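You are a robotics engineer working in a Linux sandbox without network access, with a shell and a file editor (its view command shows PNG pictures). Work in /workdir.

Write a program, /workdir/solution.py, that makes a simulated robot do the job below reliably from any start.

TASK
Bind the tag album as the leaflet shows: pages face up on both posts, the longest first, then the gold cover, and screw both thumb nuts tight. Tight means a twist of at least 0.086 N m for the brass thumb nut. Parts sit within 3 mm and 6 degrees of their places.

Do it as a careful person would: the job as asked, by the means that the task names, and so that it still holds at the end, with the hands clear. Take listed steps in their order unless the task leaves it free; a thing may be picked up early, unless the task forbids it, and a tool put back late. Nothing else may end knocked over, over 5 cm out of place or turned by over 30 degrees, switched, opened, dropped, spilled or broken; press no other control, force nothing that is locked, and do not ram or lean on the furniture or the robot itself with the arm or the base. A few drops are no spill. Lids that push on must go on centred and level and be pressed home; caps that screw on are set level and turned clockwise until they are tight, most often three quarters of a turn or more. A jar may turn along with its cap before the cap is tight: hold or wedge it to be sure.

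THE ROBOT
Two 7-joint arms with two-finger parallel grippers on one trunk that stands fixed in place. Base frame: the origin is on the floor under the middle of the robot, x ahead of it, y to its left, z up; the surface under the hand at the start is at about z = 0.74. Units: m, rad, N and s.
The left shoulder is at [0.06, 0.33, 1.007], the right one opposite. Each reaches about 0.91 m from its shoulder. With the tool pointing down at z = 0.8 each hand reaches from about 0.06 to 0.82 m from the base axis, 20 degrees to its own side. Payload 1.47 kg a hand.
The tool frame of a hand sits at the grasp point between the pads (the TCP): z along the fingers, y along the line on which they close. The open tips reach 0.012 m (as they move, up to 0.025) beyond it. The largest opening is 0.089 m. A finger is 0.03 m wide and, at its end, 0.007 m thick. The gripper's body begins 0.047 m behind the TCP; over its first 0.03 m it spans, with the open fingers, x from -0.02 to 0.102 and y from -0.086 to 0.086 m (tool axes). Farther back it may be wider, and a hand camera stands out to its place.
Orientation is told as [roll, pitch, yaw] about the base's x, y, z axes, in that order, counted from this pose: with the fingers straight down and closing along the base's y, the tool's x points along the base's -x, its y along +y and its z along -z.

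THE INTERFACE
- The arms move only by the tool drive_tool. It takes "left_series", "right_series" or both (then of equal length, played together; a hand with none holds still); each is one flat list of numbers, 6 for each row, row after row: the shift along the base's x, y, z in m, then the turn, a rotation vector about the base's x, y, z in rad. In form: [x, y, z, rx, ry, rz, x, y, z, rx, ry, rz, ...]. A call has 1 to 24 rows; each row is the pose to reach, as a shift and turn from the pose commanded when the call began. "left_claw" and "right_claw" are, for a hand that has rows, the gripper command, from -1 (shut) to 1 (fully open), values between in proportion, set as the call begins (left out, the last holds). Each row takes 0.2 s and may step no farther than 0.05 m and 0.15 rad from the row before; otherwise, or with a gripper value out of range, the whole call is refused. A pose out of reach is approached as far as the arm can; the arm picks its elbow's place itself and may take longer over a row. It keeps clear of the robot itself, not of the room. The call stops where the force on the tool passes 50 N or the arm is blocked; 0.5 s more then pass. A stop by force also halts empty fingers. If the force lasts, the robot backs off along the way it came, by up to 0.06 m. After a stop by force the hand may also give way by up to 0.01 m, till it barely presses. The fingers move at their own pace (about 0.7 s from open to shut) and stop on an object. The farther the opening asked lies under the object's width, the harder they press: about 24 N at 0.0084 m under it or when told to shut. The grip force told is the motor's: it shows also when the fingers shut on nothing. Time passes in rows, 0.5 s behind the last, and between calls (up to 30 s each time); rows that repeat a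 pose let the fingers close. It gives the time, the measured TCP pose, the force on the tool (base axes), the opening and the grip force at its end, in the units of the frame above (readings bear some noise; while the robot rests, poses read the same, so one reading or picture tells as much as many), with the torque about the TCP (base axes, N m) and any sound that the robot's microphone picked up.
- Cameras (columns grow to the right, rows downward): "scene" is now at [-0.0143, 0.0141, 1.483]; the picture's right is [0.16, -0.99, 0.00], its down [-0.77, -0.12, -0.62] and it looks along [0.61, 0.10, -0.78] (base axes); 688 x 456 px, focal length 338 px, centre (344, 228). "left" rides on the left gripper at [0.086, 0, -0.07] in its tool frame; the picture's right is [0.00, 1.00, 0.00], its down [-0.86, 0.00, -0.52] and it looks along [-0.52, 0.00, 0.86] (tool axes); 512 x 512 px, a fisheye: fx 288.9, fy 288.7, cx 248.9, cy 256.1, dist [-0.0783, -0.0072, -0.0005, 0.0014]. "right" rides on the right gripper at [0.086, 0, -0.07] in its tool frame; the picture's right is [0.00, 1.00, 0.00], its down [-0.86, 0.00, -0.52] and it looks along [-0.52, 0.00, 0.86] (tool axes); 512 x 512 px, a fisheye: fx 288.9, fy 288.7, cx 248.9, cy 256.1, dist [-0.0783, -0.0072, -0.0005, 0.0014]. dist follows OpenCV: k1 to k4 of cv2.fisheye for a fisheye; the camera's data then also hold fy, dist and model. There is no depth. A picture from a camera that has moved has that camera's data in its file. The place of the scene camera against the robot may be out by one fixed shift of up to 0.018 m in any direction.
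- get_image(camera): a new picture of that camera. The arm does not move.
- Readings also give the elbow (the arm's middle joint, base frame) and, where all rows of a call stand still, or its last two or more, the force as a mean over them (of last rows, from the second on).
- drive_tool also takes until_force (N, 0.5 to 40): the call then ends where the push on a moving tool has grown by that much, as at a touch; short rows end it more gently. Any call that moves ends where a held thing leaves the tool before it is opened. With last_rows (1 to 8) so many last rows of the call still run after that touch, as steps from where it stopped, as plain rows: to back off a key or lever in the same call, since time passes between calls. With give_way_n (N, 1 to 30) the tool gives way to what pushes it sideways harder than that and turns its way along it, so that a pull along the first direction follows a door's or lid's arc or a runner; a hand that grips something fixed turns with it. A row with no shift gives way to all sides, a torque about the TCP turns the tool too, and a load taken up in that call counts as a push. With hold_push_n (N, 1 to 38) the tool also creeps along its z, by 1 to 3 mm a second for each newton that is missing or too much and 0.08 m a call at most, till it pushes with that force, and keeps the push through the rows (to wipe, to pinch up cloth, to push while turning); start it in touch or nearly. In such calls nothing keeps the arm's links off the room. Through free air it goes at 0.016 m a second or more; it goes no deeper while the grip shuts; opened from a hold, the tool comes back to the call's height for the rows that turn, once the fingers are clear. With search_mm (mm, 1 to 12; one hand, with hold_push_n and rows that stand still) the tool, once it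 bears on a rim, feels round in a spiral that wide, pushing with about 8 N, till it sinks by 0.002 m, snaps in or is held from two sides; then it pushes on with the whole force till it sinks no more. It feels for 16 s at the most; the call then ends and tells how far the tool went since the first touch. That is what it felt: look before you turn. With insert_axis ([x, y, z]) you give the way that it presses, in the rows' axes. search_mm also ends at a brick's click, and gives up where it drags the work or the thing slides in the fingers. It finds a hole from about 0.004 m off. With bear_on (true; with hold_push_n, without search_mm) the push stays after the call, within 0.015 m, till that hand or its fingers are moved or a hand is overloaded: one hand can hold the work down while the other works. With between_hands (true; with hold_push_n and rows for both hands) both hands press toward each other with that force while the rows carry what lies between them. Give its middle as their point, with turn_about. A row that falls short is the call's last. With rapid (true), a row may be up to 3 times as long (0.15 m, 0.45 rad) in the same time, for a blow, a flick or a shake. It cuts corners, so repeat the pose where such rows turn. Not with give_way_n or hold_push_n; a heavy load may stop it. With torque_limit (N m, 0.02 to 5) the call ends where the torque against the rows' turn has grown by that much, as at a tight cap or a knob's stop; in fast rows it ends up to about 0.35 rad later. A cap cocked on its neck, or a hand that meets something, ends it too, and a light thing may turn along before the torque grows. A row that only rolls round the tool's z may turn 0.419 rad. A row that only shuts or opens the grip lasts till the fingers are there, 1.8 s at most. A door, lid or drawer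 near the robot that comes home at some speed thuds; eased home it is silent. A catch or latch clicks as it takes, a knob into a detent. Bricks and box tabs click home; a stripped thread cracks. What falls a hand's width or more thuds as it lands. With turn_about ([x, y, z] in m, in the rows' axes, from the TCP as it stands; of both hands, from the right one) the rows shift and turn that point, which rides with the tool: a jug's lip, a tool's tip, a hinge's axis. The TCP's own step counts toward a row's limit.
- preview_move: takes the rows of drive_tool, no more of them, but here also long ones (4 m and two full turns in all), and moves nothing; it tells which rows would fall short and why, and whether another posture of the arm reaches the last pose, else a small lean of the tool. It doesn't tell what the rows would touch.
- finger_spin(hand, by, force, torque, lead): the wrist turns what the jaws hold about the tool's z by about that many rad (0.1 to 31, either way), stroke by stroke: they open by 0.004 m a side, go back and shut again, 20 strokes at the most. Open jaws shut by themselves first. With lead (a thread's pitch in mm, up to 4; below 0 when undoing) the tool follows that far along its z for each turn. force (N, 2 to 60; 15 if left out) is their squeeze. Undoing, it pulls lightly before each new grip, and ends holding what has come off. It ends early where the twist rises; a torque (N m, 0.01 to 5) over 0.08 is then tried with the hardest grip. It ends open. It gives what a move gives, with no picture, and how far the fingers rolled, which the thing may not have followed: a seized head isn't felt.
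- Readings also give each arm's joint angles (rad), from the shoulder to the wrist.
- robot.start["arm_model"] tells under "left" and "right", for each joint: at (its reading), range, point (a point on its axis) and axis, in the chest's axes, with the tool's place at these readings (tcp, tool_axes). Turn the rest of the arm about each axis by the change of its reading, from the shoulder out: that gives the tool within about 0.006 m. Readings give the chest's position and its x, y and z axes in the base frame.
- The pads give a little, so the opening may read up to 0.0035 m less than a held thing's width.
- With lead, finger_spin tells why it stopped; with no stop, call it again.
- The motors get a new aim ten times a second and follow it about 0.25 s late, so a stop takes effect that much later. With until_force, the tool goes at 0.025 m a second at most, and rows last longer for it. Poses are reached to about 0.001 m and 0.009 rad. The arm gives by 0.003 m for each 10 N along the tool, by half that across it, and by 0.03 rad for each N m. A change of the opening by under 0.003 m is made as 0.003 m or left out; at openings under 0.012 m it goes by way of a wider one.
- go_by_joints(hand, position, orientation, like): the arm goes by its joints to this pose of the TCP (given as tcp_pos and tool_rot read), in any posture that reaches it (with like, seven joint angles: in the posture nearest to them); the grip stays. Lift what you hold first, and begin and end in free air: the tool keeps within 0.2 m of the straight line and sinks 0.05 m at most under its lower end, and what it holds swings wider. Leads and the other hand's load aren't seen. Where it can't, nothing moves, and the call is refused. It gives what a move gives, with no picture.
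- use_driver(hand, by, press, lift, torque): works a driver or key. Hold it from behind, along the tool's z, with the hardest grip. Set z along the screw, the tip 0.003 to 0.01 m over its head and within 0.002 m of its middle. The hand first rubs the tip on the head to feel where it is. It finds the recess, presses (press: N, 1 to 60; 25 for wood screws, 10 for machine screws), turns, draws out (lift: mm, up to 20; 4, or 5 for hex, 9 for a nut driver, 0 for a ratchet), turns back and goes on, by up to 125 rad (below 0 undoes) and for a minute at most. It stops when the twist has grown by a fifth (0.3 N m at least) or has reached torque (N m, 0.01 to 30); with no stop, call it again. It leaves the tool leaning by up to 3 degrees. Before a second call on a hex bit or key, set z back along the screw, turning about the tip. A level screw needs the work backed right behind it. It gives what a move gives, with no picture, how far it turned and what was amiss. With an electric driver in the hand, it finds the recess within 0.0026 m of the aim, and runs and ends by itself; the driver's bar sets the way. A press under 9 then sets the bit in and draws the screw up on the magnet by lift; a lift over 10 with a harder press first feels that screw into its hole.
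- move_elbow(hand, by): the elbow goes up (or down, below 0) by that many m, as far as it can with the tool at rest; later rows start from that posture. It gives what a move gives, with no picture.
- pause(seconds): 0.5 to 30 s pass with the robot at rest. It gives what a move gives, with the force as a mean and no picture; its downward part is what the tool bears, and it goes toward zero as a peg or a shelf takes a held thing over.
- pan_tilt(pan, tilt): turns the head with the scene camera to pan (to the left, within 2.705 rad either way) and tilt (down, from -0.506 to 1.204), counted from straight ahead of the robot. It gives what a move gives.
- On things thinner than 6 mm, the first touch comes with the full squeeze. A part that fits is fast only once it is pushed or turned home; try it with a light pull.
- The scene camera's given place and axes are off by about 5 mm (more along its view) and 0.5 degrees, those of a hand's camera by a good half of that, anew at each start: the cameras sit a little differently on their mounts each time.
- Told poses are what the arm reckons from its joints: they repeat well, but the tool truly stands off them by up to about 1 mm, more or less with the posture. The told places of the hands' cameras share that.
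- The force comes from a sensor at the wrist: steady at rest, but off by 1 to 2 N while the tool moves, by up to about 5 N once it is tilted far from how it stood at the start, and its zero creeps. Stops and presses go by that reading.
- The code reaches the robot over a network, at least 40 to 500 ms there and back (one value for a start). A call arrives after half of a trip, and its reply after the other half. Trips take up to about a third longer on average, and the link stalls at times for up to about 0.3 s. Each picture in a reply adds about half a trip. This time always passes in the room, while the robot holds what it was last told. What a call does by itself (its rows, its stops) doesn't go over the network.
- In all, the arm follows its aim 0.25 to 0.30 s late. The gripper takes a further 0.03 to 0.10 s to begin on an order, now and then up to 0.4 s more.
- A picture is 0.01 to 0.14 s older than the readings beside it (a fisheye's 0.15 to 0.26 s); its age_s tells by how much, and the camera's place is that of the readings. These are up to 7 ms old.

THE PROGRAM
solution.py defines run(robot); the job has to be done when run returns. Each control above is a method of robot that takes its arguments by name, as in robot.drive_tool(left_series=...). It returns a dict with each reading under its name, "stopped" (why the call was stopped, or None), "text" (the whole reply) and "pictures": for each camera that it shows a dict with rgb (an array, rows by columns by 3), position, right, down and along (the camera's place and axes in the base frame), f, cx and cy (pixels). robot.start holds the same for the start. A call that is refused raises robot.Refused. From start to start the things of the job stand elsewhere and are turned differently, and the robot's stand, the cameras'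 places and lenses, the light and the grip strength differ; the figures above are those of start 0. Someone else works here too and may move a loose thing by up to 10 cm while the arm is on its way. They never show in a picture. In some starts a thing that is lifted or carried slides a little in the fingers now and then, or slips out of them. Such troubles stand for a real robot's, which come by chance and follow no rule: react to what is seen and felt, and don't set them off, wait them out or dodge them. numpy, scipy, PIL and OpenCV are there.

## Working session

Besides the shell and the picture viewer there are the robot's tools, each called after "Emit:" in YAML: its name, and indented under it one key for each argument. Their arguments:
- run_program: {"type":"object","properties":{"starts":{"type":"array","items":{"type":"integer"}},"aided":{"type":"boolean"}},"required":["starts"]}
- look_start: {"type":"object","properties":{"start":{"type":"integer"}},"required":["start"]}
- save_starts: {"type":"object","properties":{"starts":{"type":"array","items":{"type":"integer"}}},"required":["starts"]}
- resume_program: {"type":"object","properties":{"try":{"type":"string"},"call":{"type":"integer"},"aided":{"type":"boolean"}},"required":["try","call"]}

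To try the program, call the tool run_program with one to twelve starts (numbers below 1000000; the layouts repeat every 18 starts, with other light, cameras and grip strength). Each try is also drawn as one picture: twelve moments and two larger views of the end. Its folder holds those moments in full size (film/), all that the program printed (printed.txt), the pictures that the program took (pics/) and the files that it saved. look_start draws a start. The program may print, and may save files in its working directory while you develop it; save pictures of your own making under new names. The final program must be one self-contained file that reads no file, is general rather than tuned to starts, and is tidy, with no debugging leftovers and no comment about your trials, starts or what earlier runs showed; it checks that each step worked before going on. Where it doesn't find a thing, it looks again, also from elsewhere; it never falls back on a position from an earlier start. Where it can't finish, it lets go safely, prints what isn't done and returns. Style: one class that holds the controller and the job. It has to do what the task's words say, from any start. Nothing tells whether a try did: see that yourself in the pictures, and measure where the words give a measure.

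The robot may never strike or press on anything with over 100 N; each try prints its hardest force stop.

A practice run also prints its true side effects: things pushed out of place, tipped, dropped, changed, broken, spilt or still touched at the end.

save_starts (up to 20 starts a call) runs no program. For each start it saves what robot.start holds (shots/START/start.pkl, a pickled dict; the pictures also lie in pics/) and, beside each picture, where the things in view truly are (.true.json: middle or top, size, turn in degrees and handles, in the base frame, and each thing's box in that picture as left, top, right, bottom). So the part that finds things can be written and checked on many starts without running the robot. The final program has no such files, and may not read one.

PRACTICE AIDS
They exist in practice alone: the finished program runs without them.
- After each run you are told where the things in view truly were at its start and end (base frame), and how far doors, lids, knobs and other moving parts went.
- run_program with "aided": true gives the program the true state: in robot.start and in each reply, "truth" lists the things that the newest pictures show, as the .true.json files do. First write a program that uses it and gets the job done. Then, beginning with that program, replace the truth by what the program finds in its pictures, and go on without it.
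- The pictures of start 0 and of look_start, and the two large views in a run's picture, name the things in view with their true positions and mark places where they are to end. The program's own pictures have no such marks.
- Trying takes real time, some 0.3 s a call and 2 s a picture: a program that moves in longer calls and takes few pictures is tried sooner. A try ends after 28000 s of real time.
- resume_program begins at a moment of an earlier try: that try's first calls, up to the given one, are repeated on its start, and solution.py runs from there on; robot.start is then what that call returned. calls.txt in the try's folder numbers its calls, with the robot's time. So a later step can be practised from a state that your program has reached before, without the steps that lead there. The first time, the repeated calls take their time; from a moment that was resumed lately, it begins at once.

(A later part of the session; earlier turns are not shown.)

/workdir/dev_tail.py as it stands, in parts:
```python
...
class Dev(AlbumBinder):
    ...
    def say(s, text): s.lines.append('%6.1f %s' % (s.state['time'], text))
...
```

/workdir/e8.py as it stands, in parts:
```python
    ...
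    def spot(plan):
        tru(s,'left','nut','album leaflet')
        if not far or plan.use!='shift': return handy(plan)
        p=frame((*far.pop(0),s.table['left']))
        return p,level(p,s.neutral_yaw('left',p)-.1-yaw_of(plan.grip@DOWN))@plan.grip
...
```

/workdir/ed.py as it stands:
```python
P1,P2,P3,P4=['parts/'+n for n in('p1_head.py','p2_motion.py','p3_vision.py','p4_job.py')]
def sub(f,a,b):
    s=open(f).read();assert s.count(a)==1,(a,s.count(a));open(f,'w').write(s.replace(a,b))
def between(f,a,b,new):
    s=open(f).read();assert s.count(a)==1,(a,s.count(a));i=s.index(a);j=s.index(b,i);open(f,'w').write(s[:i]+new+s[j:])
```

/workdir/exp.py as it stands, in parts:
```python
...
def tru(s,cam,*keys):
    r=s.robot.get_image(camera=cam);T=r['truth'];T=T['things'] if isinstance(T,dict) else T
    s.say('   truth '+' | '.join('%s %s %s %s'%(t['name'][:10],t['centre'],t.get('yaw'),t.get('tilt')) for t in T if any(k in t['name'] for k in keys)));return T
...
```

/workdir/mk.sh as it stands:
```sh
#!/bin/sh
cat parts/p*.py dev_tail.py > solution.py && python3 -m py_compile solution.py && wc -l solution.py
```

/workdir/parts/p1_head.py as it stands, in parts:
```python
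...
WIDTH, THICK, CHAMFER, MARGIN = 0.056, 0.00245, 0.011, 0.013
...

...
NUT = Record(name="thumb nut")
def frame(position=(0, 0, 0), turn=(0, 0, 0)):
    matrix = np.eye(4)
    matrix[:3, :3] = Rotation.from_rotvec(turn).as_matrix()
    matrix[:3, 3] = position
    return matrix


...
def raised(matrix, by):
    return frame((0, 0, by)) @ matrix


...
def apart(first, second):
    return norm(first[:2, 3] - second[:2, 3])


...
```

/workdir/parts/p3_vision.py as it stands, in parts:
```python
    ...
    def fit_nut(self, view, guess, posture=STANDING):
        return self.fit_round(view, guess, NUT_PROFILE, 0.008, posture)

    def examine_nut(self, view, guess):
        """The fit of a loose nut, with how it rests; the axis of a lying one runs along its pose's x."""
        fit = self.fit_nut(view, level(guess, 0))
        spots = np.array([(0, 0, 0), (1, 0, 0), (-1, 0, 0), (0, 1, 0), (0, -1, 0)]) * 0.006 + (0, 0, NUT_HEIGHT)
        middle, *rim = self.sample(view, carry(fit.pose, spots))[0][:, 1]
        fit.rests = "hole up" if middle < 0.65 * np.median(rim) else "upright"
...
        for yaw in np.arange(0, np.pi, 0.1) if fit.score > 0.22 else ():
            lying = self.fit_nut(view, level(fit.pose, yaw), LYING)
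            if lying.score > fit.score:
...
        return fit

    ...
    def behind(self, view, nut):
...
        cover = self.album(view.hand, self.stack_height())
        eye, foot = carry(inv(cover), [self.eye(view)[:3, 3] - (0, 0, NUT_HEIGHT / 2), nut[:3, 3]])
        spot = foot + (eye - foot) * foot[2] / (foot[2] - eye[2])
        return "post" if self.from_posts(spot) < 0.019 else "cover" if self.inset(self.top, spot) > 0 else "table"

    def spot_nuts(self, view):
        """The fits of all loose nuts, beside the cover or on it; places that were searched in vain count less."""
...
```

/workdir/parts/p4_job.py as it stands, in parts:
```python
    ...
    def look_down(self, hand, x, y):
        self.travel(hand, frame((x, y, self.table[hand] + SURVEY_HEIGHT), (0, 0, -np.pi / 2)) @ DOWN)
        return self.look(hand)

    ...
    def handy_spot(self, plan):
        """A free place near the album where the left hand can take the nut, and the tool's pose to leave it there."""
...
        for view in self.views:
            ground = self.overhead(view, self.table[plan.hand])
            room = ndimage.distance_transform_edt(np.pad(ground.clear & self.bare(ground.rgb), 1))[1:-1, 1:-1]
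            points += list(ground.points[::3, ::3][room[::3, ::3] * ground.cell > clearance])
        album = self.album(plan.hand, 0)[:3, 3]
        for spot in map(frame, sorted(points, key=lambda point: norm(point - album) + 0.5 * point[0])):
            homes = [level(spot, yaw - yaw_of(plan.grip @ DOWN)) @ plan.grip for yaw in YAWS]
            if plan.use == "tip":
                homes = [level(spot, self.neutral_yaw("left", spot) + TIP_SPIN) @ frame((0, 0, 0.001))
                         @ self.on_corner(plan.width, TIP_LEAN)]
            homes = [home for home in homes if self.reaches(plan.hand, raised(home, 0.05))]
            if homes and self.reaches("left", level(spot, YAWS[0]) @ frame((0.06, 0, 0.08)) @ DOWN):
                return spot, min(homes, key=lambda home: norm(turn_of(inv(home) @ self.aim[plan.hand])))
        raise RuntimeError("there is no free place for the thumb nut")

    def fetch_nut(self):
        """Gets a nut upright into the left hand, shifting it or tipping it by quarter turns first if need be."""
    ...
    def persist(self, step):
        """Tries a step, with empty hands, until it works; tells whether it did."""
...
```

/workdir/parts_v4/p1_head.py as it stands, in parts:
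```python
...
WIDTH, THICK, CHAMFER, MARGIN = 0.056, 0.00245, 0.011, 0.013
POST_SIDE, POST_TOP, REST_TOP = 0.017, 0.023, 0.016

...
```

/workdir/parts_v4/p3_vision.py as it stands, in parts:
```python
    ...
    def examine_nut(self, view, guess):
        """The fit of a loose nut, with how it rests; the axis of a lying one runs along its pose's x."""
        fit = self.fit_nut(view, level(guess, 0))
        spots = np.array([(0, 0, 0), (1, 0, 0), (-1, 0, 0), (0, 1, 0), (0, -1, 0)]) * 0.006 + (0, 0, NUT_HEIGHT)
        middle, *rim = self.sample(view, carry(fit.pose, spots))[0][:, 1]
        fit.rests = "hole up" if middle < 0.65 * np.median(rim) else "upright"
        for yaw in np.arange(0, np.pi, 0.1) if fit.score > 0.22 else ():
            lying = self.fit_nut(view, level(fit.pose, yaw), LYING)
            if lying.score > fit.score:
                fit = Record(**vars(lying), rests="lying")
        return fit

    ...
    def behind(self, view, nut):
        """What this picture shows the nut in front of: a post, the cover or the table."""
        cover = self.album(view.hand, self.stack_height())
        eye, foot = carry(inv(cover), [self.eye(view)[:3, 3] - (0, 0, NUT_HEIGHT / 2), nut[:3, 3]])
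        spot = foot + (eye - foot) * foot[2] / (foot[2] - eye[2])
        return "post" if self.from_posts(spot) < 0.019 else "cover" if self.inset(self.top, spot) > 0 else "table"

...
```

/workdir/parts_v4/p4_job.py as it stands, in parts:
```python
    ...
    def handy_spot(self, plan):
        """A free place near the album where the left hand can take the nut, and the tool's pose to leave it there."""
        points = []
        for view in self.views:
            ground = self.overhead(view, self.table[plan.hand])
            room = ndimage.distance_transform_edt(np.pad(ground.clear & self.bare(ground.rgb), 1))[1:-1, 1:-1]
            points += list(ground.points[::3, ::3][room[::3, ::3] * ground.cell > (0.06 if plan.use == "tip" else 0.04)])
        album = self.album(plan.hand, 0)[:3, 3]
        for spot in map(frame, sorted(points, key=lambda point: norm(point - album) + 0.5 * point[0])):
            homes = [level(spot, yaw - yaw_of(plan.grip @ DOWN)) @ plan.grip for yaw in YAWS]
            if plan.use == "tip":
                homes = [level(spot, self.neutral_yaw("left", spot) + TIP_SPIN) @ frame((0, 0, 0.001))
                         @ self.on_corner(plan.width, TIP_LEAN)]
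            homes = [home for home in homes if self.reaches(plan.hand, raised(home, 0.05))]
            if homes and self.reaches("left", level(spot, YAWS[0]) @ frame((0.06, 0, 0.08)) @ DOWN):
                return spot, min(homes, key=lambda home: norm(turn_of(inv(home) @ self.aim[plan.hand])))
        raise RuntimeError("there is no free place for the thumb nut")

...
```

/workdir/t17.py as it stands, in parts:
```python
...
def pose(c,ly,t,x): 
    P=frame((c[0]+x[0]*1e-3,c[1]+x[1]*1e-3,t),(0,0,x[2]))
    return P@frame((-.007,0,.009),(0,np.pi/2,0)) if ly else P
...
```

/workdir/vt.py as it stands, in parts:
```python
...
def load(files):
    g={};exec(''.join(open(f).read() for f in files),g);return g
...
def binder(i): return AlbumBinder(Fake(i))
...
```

```bash
cd /workdir && export OMP_NUM_THREADS=1 OPENBLAS_NUM_THREADS=1 && grep -c REST_FLOOR parts/*.py; cat > /tmp/e.py <<'E'
from ed import *
if 'REST_FLOOR' not in open(P1).read():
    sub(P1,"POST_SIDE, POST_TOP, REST_TOP = 0.017, 0.023, 0.016","POST_SIDE, POST_TOP, REST_FLOOR, REST_TOP = 0.017, 0.023, 0.006, 0.016")
    sub(P3,"""        for yaw in np.arange(0, np.pi, 0.1) if fit.score > 0.22 else ():
""","""        # Standing in the trough of a page rest, it looks about as large as when it lies.
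        in_trough = self.fit_nut(view, raised(fit.pose, REST_FLOOR))
        for yaw in np.arange(0, np.pi, 0.1) if fit.score > 0.22 else ():
""")
    sub(P3,"""fit = Record(**vars(lying), rests="lying")""","""fit = Record(**vars(lying), rests="lying" if lying.score > in_trough.score + 0.02 else fit.rests)""")
    sub(P3,'''"""What this picture shows the nut in front of: a post, the cover or the table."""''','''"""What lies behind this nut, as the camera sees it: a post, the cover or the table."""''')
    sub(P4,"""        points = []
        for view in self.views:""","""        points, clearance = [], 0.06 if plan.use == "tip" else 0.04
        for view in self.views:""")
    sub(P4,"""ground.cell > (0.06 if plan.use == "tip" else 0.04)])""","""ground.cell > clearance])""")
E
PYTHONPATH=. python3 /tmp/e.py && ./mk.sh && cat exp.py e8.py && grep -E " 50[5-9]\.[0-9]" runs/028_start0/calls.txt; grep -n "PLACED" runs/028_start5/trace.txt
```

```text
parts/p1_head.py:0
parts/p2_motion.py:0
parts/p3_vision.py:0
parts/p4_job.py:0
1044 solution.py
"""usage: exp.py run_folder log_index body.py  -> solution.py resuming with the binder's state of that look"""
import sys,pickle,glob
L=pickle.load(open(sys.argv[1]+'/log.pkl','rb'));l=L[int(sys.argv[2])];print(l['tag'],l['st']['time'])
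st={k:{a:(b.tolist() if hasattr(b,'tolist') else b) for a,b in l[k].items()} for k in('mount','table','balance','places')}
src=''.join(open(f).read() for f in sorted(glob.glob('parts/p*.py'))+['dev_tail.py'])
src+=f'''
ST={st!r}
def run(robot):
    s=Dev(robot)
    for k,v in ST.items(): setattr(s,k,{{a:(np.array(b,np.float32 if k=='balance' else float) if isinstance(b,list) else b) for a,b in v.items()}})
    s.top=LEAVES[{l['top']}]
    try: body(s)
    finally:
        pickle.dump(s.log, open('log.pkl', 'wb')); open('trace.txt', 'w').write('\\n'.join(s.lines)+'\\n')
def tru(s,cam,*keys):
    r=s.robot.get_image(camera=cam);T=r['truth'];T=T['things'] if isinstance(T,dict) else T
    s.say('   truth '+' | '.join('%s %s %s %s'%(t['name'][:10],t['centre'],t.get('yaw'),t.get('tilt')) for t in T if any(k in t['name'] for k in keys)));return T
'''+open(sys.argv[3]).read()
open('solution.py','w').write(src);compile(src,'s','exec')
def body(s):
    s.note(NUT,[s.look('left')])
    s.views=[s.look_down(*p) for p in SURVEYS[0]]
    s.say('survey sees %s'%[np.round(f.pose[:2,3],3) for v in s.views for f in s.spot_nuts(v)])
    far=[(.929,.24),(.885,.215),(.85,.22)];handy=s.handy_spot
    def spot(plan):
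        tru(s,'left','nut','album leaflet')
        if not far or plan.use!='shift': return handy(plan)
        p=frame((*far.pop(0),s.table['left']))
        return p,level(p,s.neutral_yaw('left',p)-.1-yaw_of(plan.grip@DOWN))@plan.grip
    s.handy_spot=spot
    s.persist(lambda n:s.fetch_nut())
    s.persist(s.stand_clear);tru(s,'scene','nut','album leaflet')
280 505.6 s drive_tool
281 506.9 s drive_tool
282 508.2 s drive_tool
283 508.3 s get_image
63: 354.4 PLACED rest 1
79: 461.9 PLACED rest 0
```

```bash
cd /workdir && cat > e10.py <<'E'
def body(s):
    s.places.pop(NUT.name,None)
    s.look_down('left',.55,.1);T=tru(s,'left','nut')
    o=frame(max(T,key=lambda t:t['centre'][2])['centre']);spot=s.spot_nuts
    other=[frame(t['centre']) for t in T if apart(frame(t['centre']),o)>.01]
    s.spot_nuts=lambda v:[f for f in spot(v) if all(apart(f.pose,q)>.012 for q in other)]
    globals()['ATTEMPTS']=4
    if not s.persist(lambda n:s.fetch_nut()): s.say('FAILED nut')
    s.persist(s.stand_clear);tru(s,'scene','nut','back','page rest')
E
python3 exp.py runs/028_start0 56 e10.py; grep -E " 46[12]\.[0-9]" runs/028_start5/calls.txt
```

```text
fetch_nut/close_in 494.0
271 461.9 s drive_tool
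272 462.0 s get_image
```

Emit:
resume_program:
  try: "028_start0"
  call: 282
  aided: true

```text
start 0: the program ran to its end; ended at 798 s after 147 calls; force stops 0; side effects: none; picture: runs/029_start0/film.png
truly, at the start (base frame, m): album back middle [0.605, 0.097, 0.751], turned -59.0 degrees; red album page middle [0.541, -0.122, 0.757], turned -98.0 degrees; green album page middle [0.719, 0.261, 0.757], turned -88.0 degrees; white album page middle [0.547, 0.254, 0.757], turned -88.0 degrees; blue album page middle [0.712, -0.145, 0.757], turned -98.0 degrees; pink album page middle [0.633, 0.257, 0.757], turned -88.0 degrees; gold album cover middle [0.626, -0.133, 0.757], turned -98.0 degrees; brass thumb nut middle [0.39, 0.074, 0.747], turned 51.0 degrees; brass thumb nut middle [0.642, -0.026, 0.747], turned 168.0 degrees; page rest middle [0.633, 0.257, 0.748], turned -88.0 degrees; white joy topper middle [0.555, -0.29, 0.765], turned -90.0 degrees; page rest middle [0.626, -0.133, 0.748], turned -98.0 degrees; rainbow trimmings board middle [0.64, -0.29, 0.751], turned -90.0 degrees; silver jewel middle [0.63, -0.33, 0.765], turned -90.0 degrees; thick rainbow tag middle [0.705, -0.257, 0.763], turned -90.0 degrees; berry sprig middle [0.685, -0.33, 0.765], turned -90.0 degrees
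truly, at the end (base frame, m): album back middle [0.605, 0.097, 0.751], turned -59.0 degrees; red album page middle [0.602, 0.101, 0.744], turned -59.0 degrees; green album page middle [0.6, 0.106, 0.746], turned -59.0 degrees; white album page middle [0.597, 0.11, 0.749], turned -59.0 degrees; blue album page middle [0.594, 0.116, 0.751], turned -59.0 degrees; pink album page middle [0.592, 0.12, 0.754], turned -59.0 degrees; gold album cover middle [0.589, 0.125, 0.756], turned -59.0 degrees; brass thumb nut middle [0.577, 0.255, 0.753], turned 81.0 degrees; brass thumb nut middle [0.642, -0.026, 0.747], turned 168.0 degrees; white joy topper middle [0.555, -0.29, 0.765], turned -90.0 degrees; silver jewel middle [0.63, -0.33, 0.765], turned -90.0 degrees; page rest middle [0.633, 0.255, 0.748], turned -87.0 degrees; rainbow trimmings board middle [0.64, -0.29, 0.751], turned -90.0 degrees; berry sprig middle [0.685, -0.33, 0.765], turned -90.0 degrees; burgundy trimmings board middle [0.64, -0.66, 0.751], turned -90.0 degrees; sample card middle [0.735, -0.475, 0.745], turned -90.0 degrees
Setback: not found: thumb nut.
Setback: not found: thumb nut.
Setback: not found: thumb nut.
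Setback: not found: thumb nut.
```

```bash
cd /workdir && export OMP_NUM_THREADS=1 OPENBLAS_NUM_THREADS=1 && ./mk.sh && cut -c1-200 runs/029_start0/trace.txt | head -20; cat > t31.py <<'E'
from vt import *
r=sys.argv[1]
log=pickle.load(open(f'runs/{r}/log.pkl','rb'));b=binder(int(r.split('start')[1]))
for k in map(int,sys.argv[2:]):
    v=view(b,log[k]);print(k,log[k]['tag'],log[k]['top'],list(b.places),[(np.round(f.pose[:2,3],3),round(float(f.score),2),round(f.quality,2),f.rests) for f in b.spot_nuts(v)])
E
python3 t31.py 029_start0 0 1 2 3 4 5 6; python3 t31.py 028_start0 57 58 59
```

```text
1044 solution.py
 511.6    truth brass thum [0.577, 0.255, 0.753] 81.0 0 | brass thum [0.642, -0.026, 0.747] 168.0 0
 530.7 #3 note thumb nut False
 570.4 #11 note thumb nut False
 570.4 #11 SETBACK not found: thumb nut
 601.1 #14 note thumb nut False
 640.6 #22 note thumb nut False
 640.6 #22 SETBACK not found: thumb nut
 670.1 #25 note thumb nut False
 709.7 #33 note thumb nut False
 709.7 #33 SETBACK not found: thumb nut
 740.4 #36 note thumb nut False
 779.9 #44 note thumb nut False
 779.9 #44 SETBACK not found: thumb nut
 779.9 FAILED nut
 797.6    truth album back [0.605, 0.097, 0.751] -59.0 0 | brass thum [0.577, 0.255, 0.753] 81.0 0 | brass thum [0.642, -0.026, 0.747] 168.0 0 | page rest [0.633, 0.255, 0.748] -87.0 0
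0 body/look_down 6 ['album back', 'red page', 'green page', 'white page', 'blue page', 'pink page', 'gold cover'] [(array([ 0.64, -0.03]), 0.7, np.float64(1.0), 'upright'), (array([0.58, 0.26]), 0.7, np.float64(1.0), 'upright')]
1 search/look_down 6 ['album back', 'red page', 'green page', 'white page', 'blue page', 'pink page', 'gold cover'] [(array([ 0.64, -0.03]), 0.76, np.float64(1.0), 'upright')]
2 search/look_down 6 ['album back', 'red page', 'green page', 'white page', 'blue page', 'pink page', 'gold cover'] [(array([ 0.64, -0.03]), 0.71, np.float64(1.0), 'upright')]
3 search/look_down 6 ['album back', 'red page', 'green page', 'white page', 'blue page', 'pink page', 'gold cover'] [(array([0.58, 0.25]), 0.69, np.float64(1.0), 'upright')]
4 search/look_down 6 ['album back', 'red page', 'green page', 'white page', 'blue page', 'pink page', 'gold cover'] [(array([0.58, 0.25]), 0.78, np.float64(1.0), 'upright')]
5 search/look_down 6 ['album back', 'red page', 'green page', 'white page', 'blue page', 'pink page', 'gold cover'] [(array([ 0.64, -0.03]), 0.68, np.float64(1.0), 'lying'), (array([0.57, 0.25]), 0.75, np.float64(1.0), 'upright')]
6 search/look_down 6 ['album back', 'red page', 'green page', 'white page', 'blue page', 'pink page', 'gold cover'] [(array([ 0.64, -0.03]), 0.7, np.float64(1.0), 'upright'), (array([0.57, 0.26]), 0.66, np.float64(1.0), 'upright')]
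57 search/look_down 6 ['album back', 'red page', 'green page', 'white page', 'blue page', 'pink page', 'gold cover'] [(array([ 0.64, -0.03]), 0.76, np.float64(1.0), 'upright')]
58 search/look_down 6 ['album back', 'red page', 'green page', 'white page', 'blue page', 'pink page', 'gold cover'] [(array([ 0.64, -0.03]), 0.7, np.float64(1.0), 'upright')]
59 search/look_down 6 ['album back', 'red page', 'green page', 'white page', 'blue page', 'pink page', 'gold cover'] [(array([0.58, 0.25]), 0.68, np.float64(1.0), 'upright')]
```

```bash
cd /workdir && sed -i "s/T=tru(s,'left','nut')$/T=[t for t in tru(s,'left','nut') if 'nut' in t['name']]/" e10.py && cat e10.py && python3 exp.py runs/028_start0 56 e10.py
```

```text
def body(s):
    s.places.pop(NUT.name,None)
    s.look_down('left',.55,.1);T=[t for t in tru(s,'left','nut') if 'nut' in t['name']]
    o=frame(max(T,key=lambda t:t['centre'][2])['centre']);spot=s.spot_nuts
    other=[frame(t['centre']) for t in T if apart(frame(t['centre']),o)>.01]
    s.spot_nuts=lambda v:[f for f in spot(v) if all(apart(f.pose,q)>.012 for q in other)]
    globals()['ATTEMPTS']=4
    if not s.persist(lambda n:s.fetch_nut()): s.say('FAILED nut')
    s.persist(s.stand_clear);tru(s,'scene','nut','back','page rest')
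fetch_nut/close_in 494.0
```

Emit:
resume_program:
  try: "028_start0"
  call: 282
  aided: true

```text
start 0: the program ran to its end; ended at 587 s after 41 calls; force stops 0; side effects: none; picture: runs/030_start0/film.png
truly, at the start (base frame, m): album back middle [0.605, 0.097, 0.751], turned -59.0 degrees; red album page middle [0.541, -0.122, 0.757], turned -98.0 degrees; green album page middle [0.719, 0.261, 0.757], turned -88.0 degrees; white album page middle [0.547, 0.254, 0.757], turned -88.0 degrees; blue album page middle [0.712, -0.145, 0.757], turned -98.0 degrees; pink album page middle [0.633, 0.257, 0.757], turned -88.0 degrees; gold album cover middle [0.626, -0.133, 0.757], turned -98.0 degrees; brass thumb nut middle [0.39, 0.074, 0.747], turned 51.0 degrees; brass thumb nut middle [0.642, -0.026, 0.747], turned 168.0 degrees; page rest middle [0.633, 0.257, 0.748], turned -88.0 degrees; white joy topper middle [0.555, -0.29, 0.765], turned -90.0 degrees; page rest middle [0.626, -0.133, 0.748], turned -98.0 degrees; rainbow trimmings board middle [0.64, -0.29, 0.751], turned -90.0 degrees; silver jewel middle [0.63, -0.33, 0.765], turned -90.0 degrees; thick rainbow tag middle [0.705, -0.257, 0.763], turned -90.0 degrees; berry sprig middle [0.685, -0.33, 0.765], turned -90.0 degrees
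truly, at the end (base frame, m): album back middle [0.605, 0.097, 0.751], turned -59.0 degrees; red album page middle [0.602, 0.101, 0.744], turned -59.0 degrees; green album page middle [0.6, 0.106, 0.746], turned -59.0 degrees; white album page middle [0.597, 0.11, 0.749], turned -59.0 degrees; blue album page middle [0.594, 0.116, 0.751], turned -59.0 degrees; pink album page middle [0.592, 0.12, 0.754], turned -59.0 degrees; gold album cover middle [0.589, 0.125, 0.756], turned -59.0 degrees; brass thumb nut middle [0.505, 0.16, 0.747], turned 81.0 degrees; brass thumb nut middle [0.642, -0.026, 0.747], turned 168.0 degrees; white joy topper middle [0.555, -0.29, 0.765], turned -90.0 degrees; silver jewel middle [0.63, -0.33, 0.765], turned -90.0 degrees; page rest middle [0.633, 0.255, 0.748], turned -87.0 degrees; rainbow trimmings board middle [0.64, -0.29, 0.751], turned -90.0 degrees; berry sprig middle [0.685, -0.33, 0.765], turned -90.0 degrees; burgundy trimmings board middle [0.64, -0.66, 0.751], turned -90.0 degrees; sample card middle [0.735, -0.475, 0.745], turned -90.0 degrees
```

```bash
cd /workdir && ./mk.sh && cut -c1-170 $(ls -d runs/* | tail -1)/trace.txt
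```

```text
1044 solution.py
 511.6    truth brass thum [0.577, 0.255, 0.753] 81.0 0 | brass thum [0.642, -0.026, 0.747] 168.0 0
 530.9 #3 note thumb nut (array([0.5767, 0.254 , 0.7401]), array([0., 0.]))
 539.0 #4 note thumb nut (array([0.5765, 0.2537, 0.7401]), array([80.2,  0. ]))
 539.0 take thumb nut left screw x0.000 lean 0.00
 550.4    drive left gap [  0.1  -0.5 -13.1] {'until_force': 4.0} F[0.0, 0.0, -0.2] stopped in row 5 (left hand): the force on the tool changed by as much as was asked; t
 553.8 took None | F[0.0, -0.2, -0.5] Tz0.00 w0.0180 g18 
 558.4    drive left gap [-0.7 -0.3 -7.3] {'until_force': 4.0} F[0.1, -0.5, -0.4] stopped in row 9 (left hand): the force on the tool changed by as much as was asked; the
 570.4 #5 note thumb nut (array([0.505 , 0.1594, 0.7401]), array([0., 0.]))
 570.4 take thumb nut left screw x0.000 lean 0.00
 576.7 took None | F[-0.4, 0.1, -0.3] Tz0.00 w0.0177 g24 
 586.8    truth album back [0.605, 0.097, 0.751] -59.0 0 | brass thum [0.505, 0.16, 0.747] 81.0 0 | brass thum [0.642, -0.026, 0.747] 168.0 0 | page rest [0.633, 0.255, 0
```

```bash
cd /workdir && ./mk.sh && rm -rf parts_v5 && cp -r parts parts_v5
```

```text
1044 solution.py
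```

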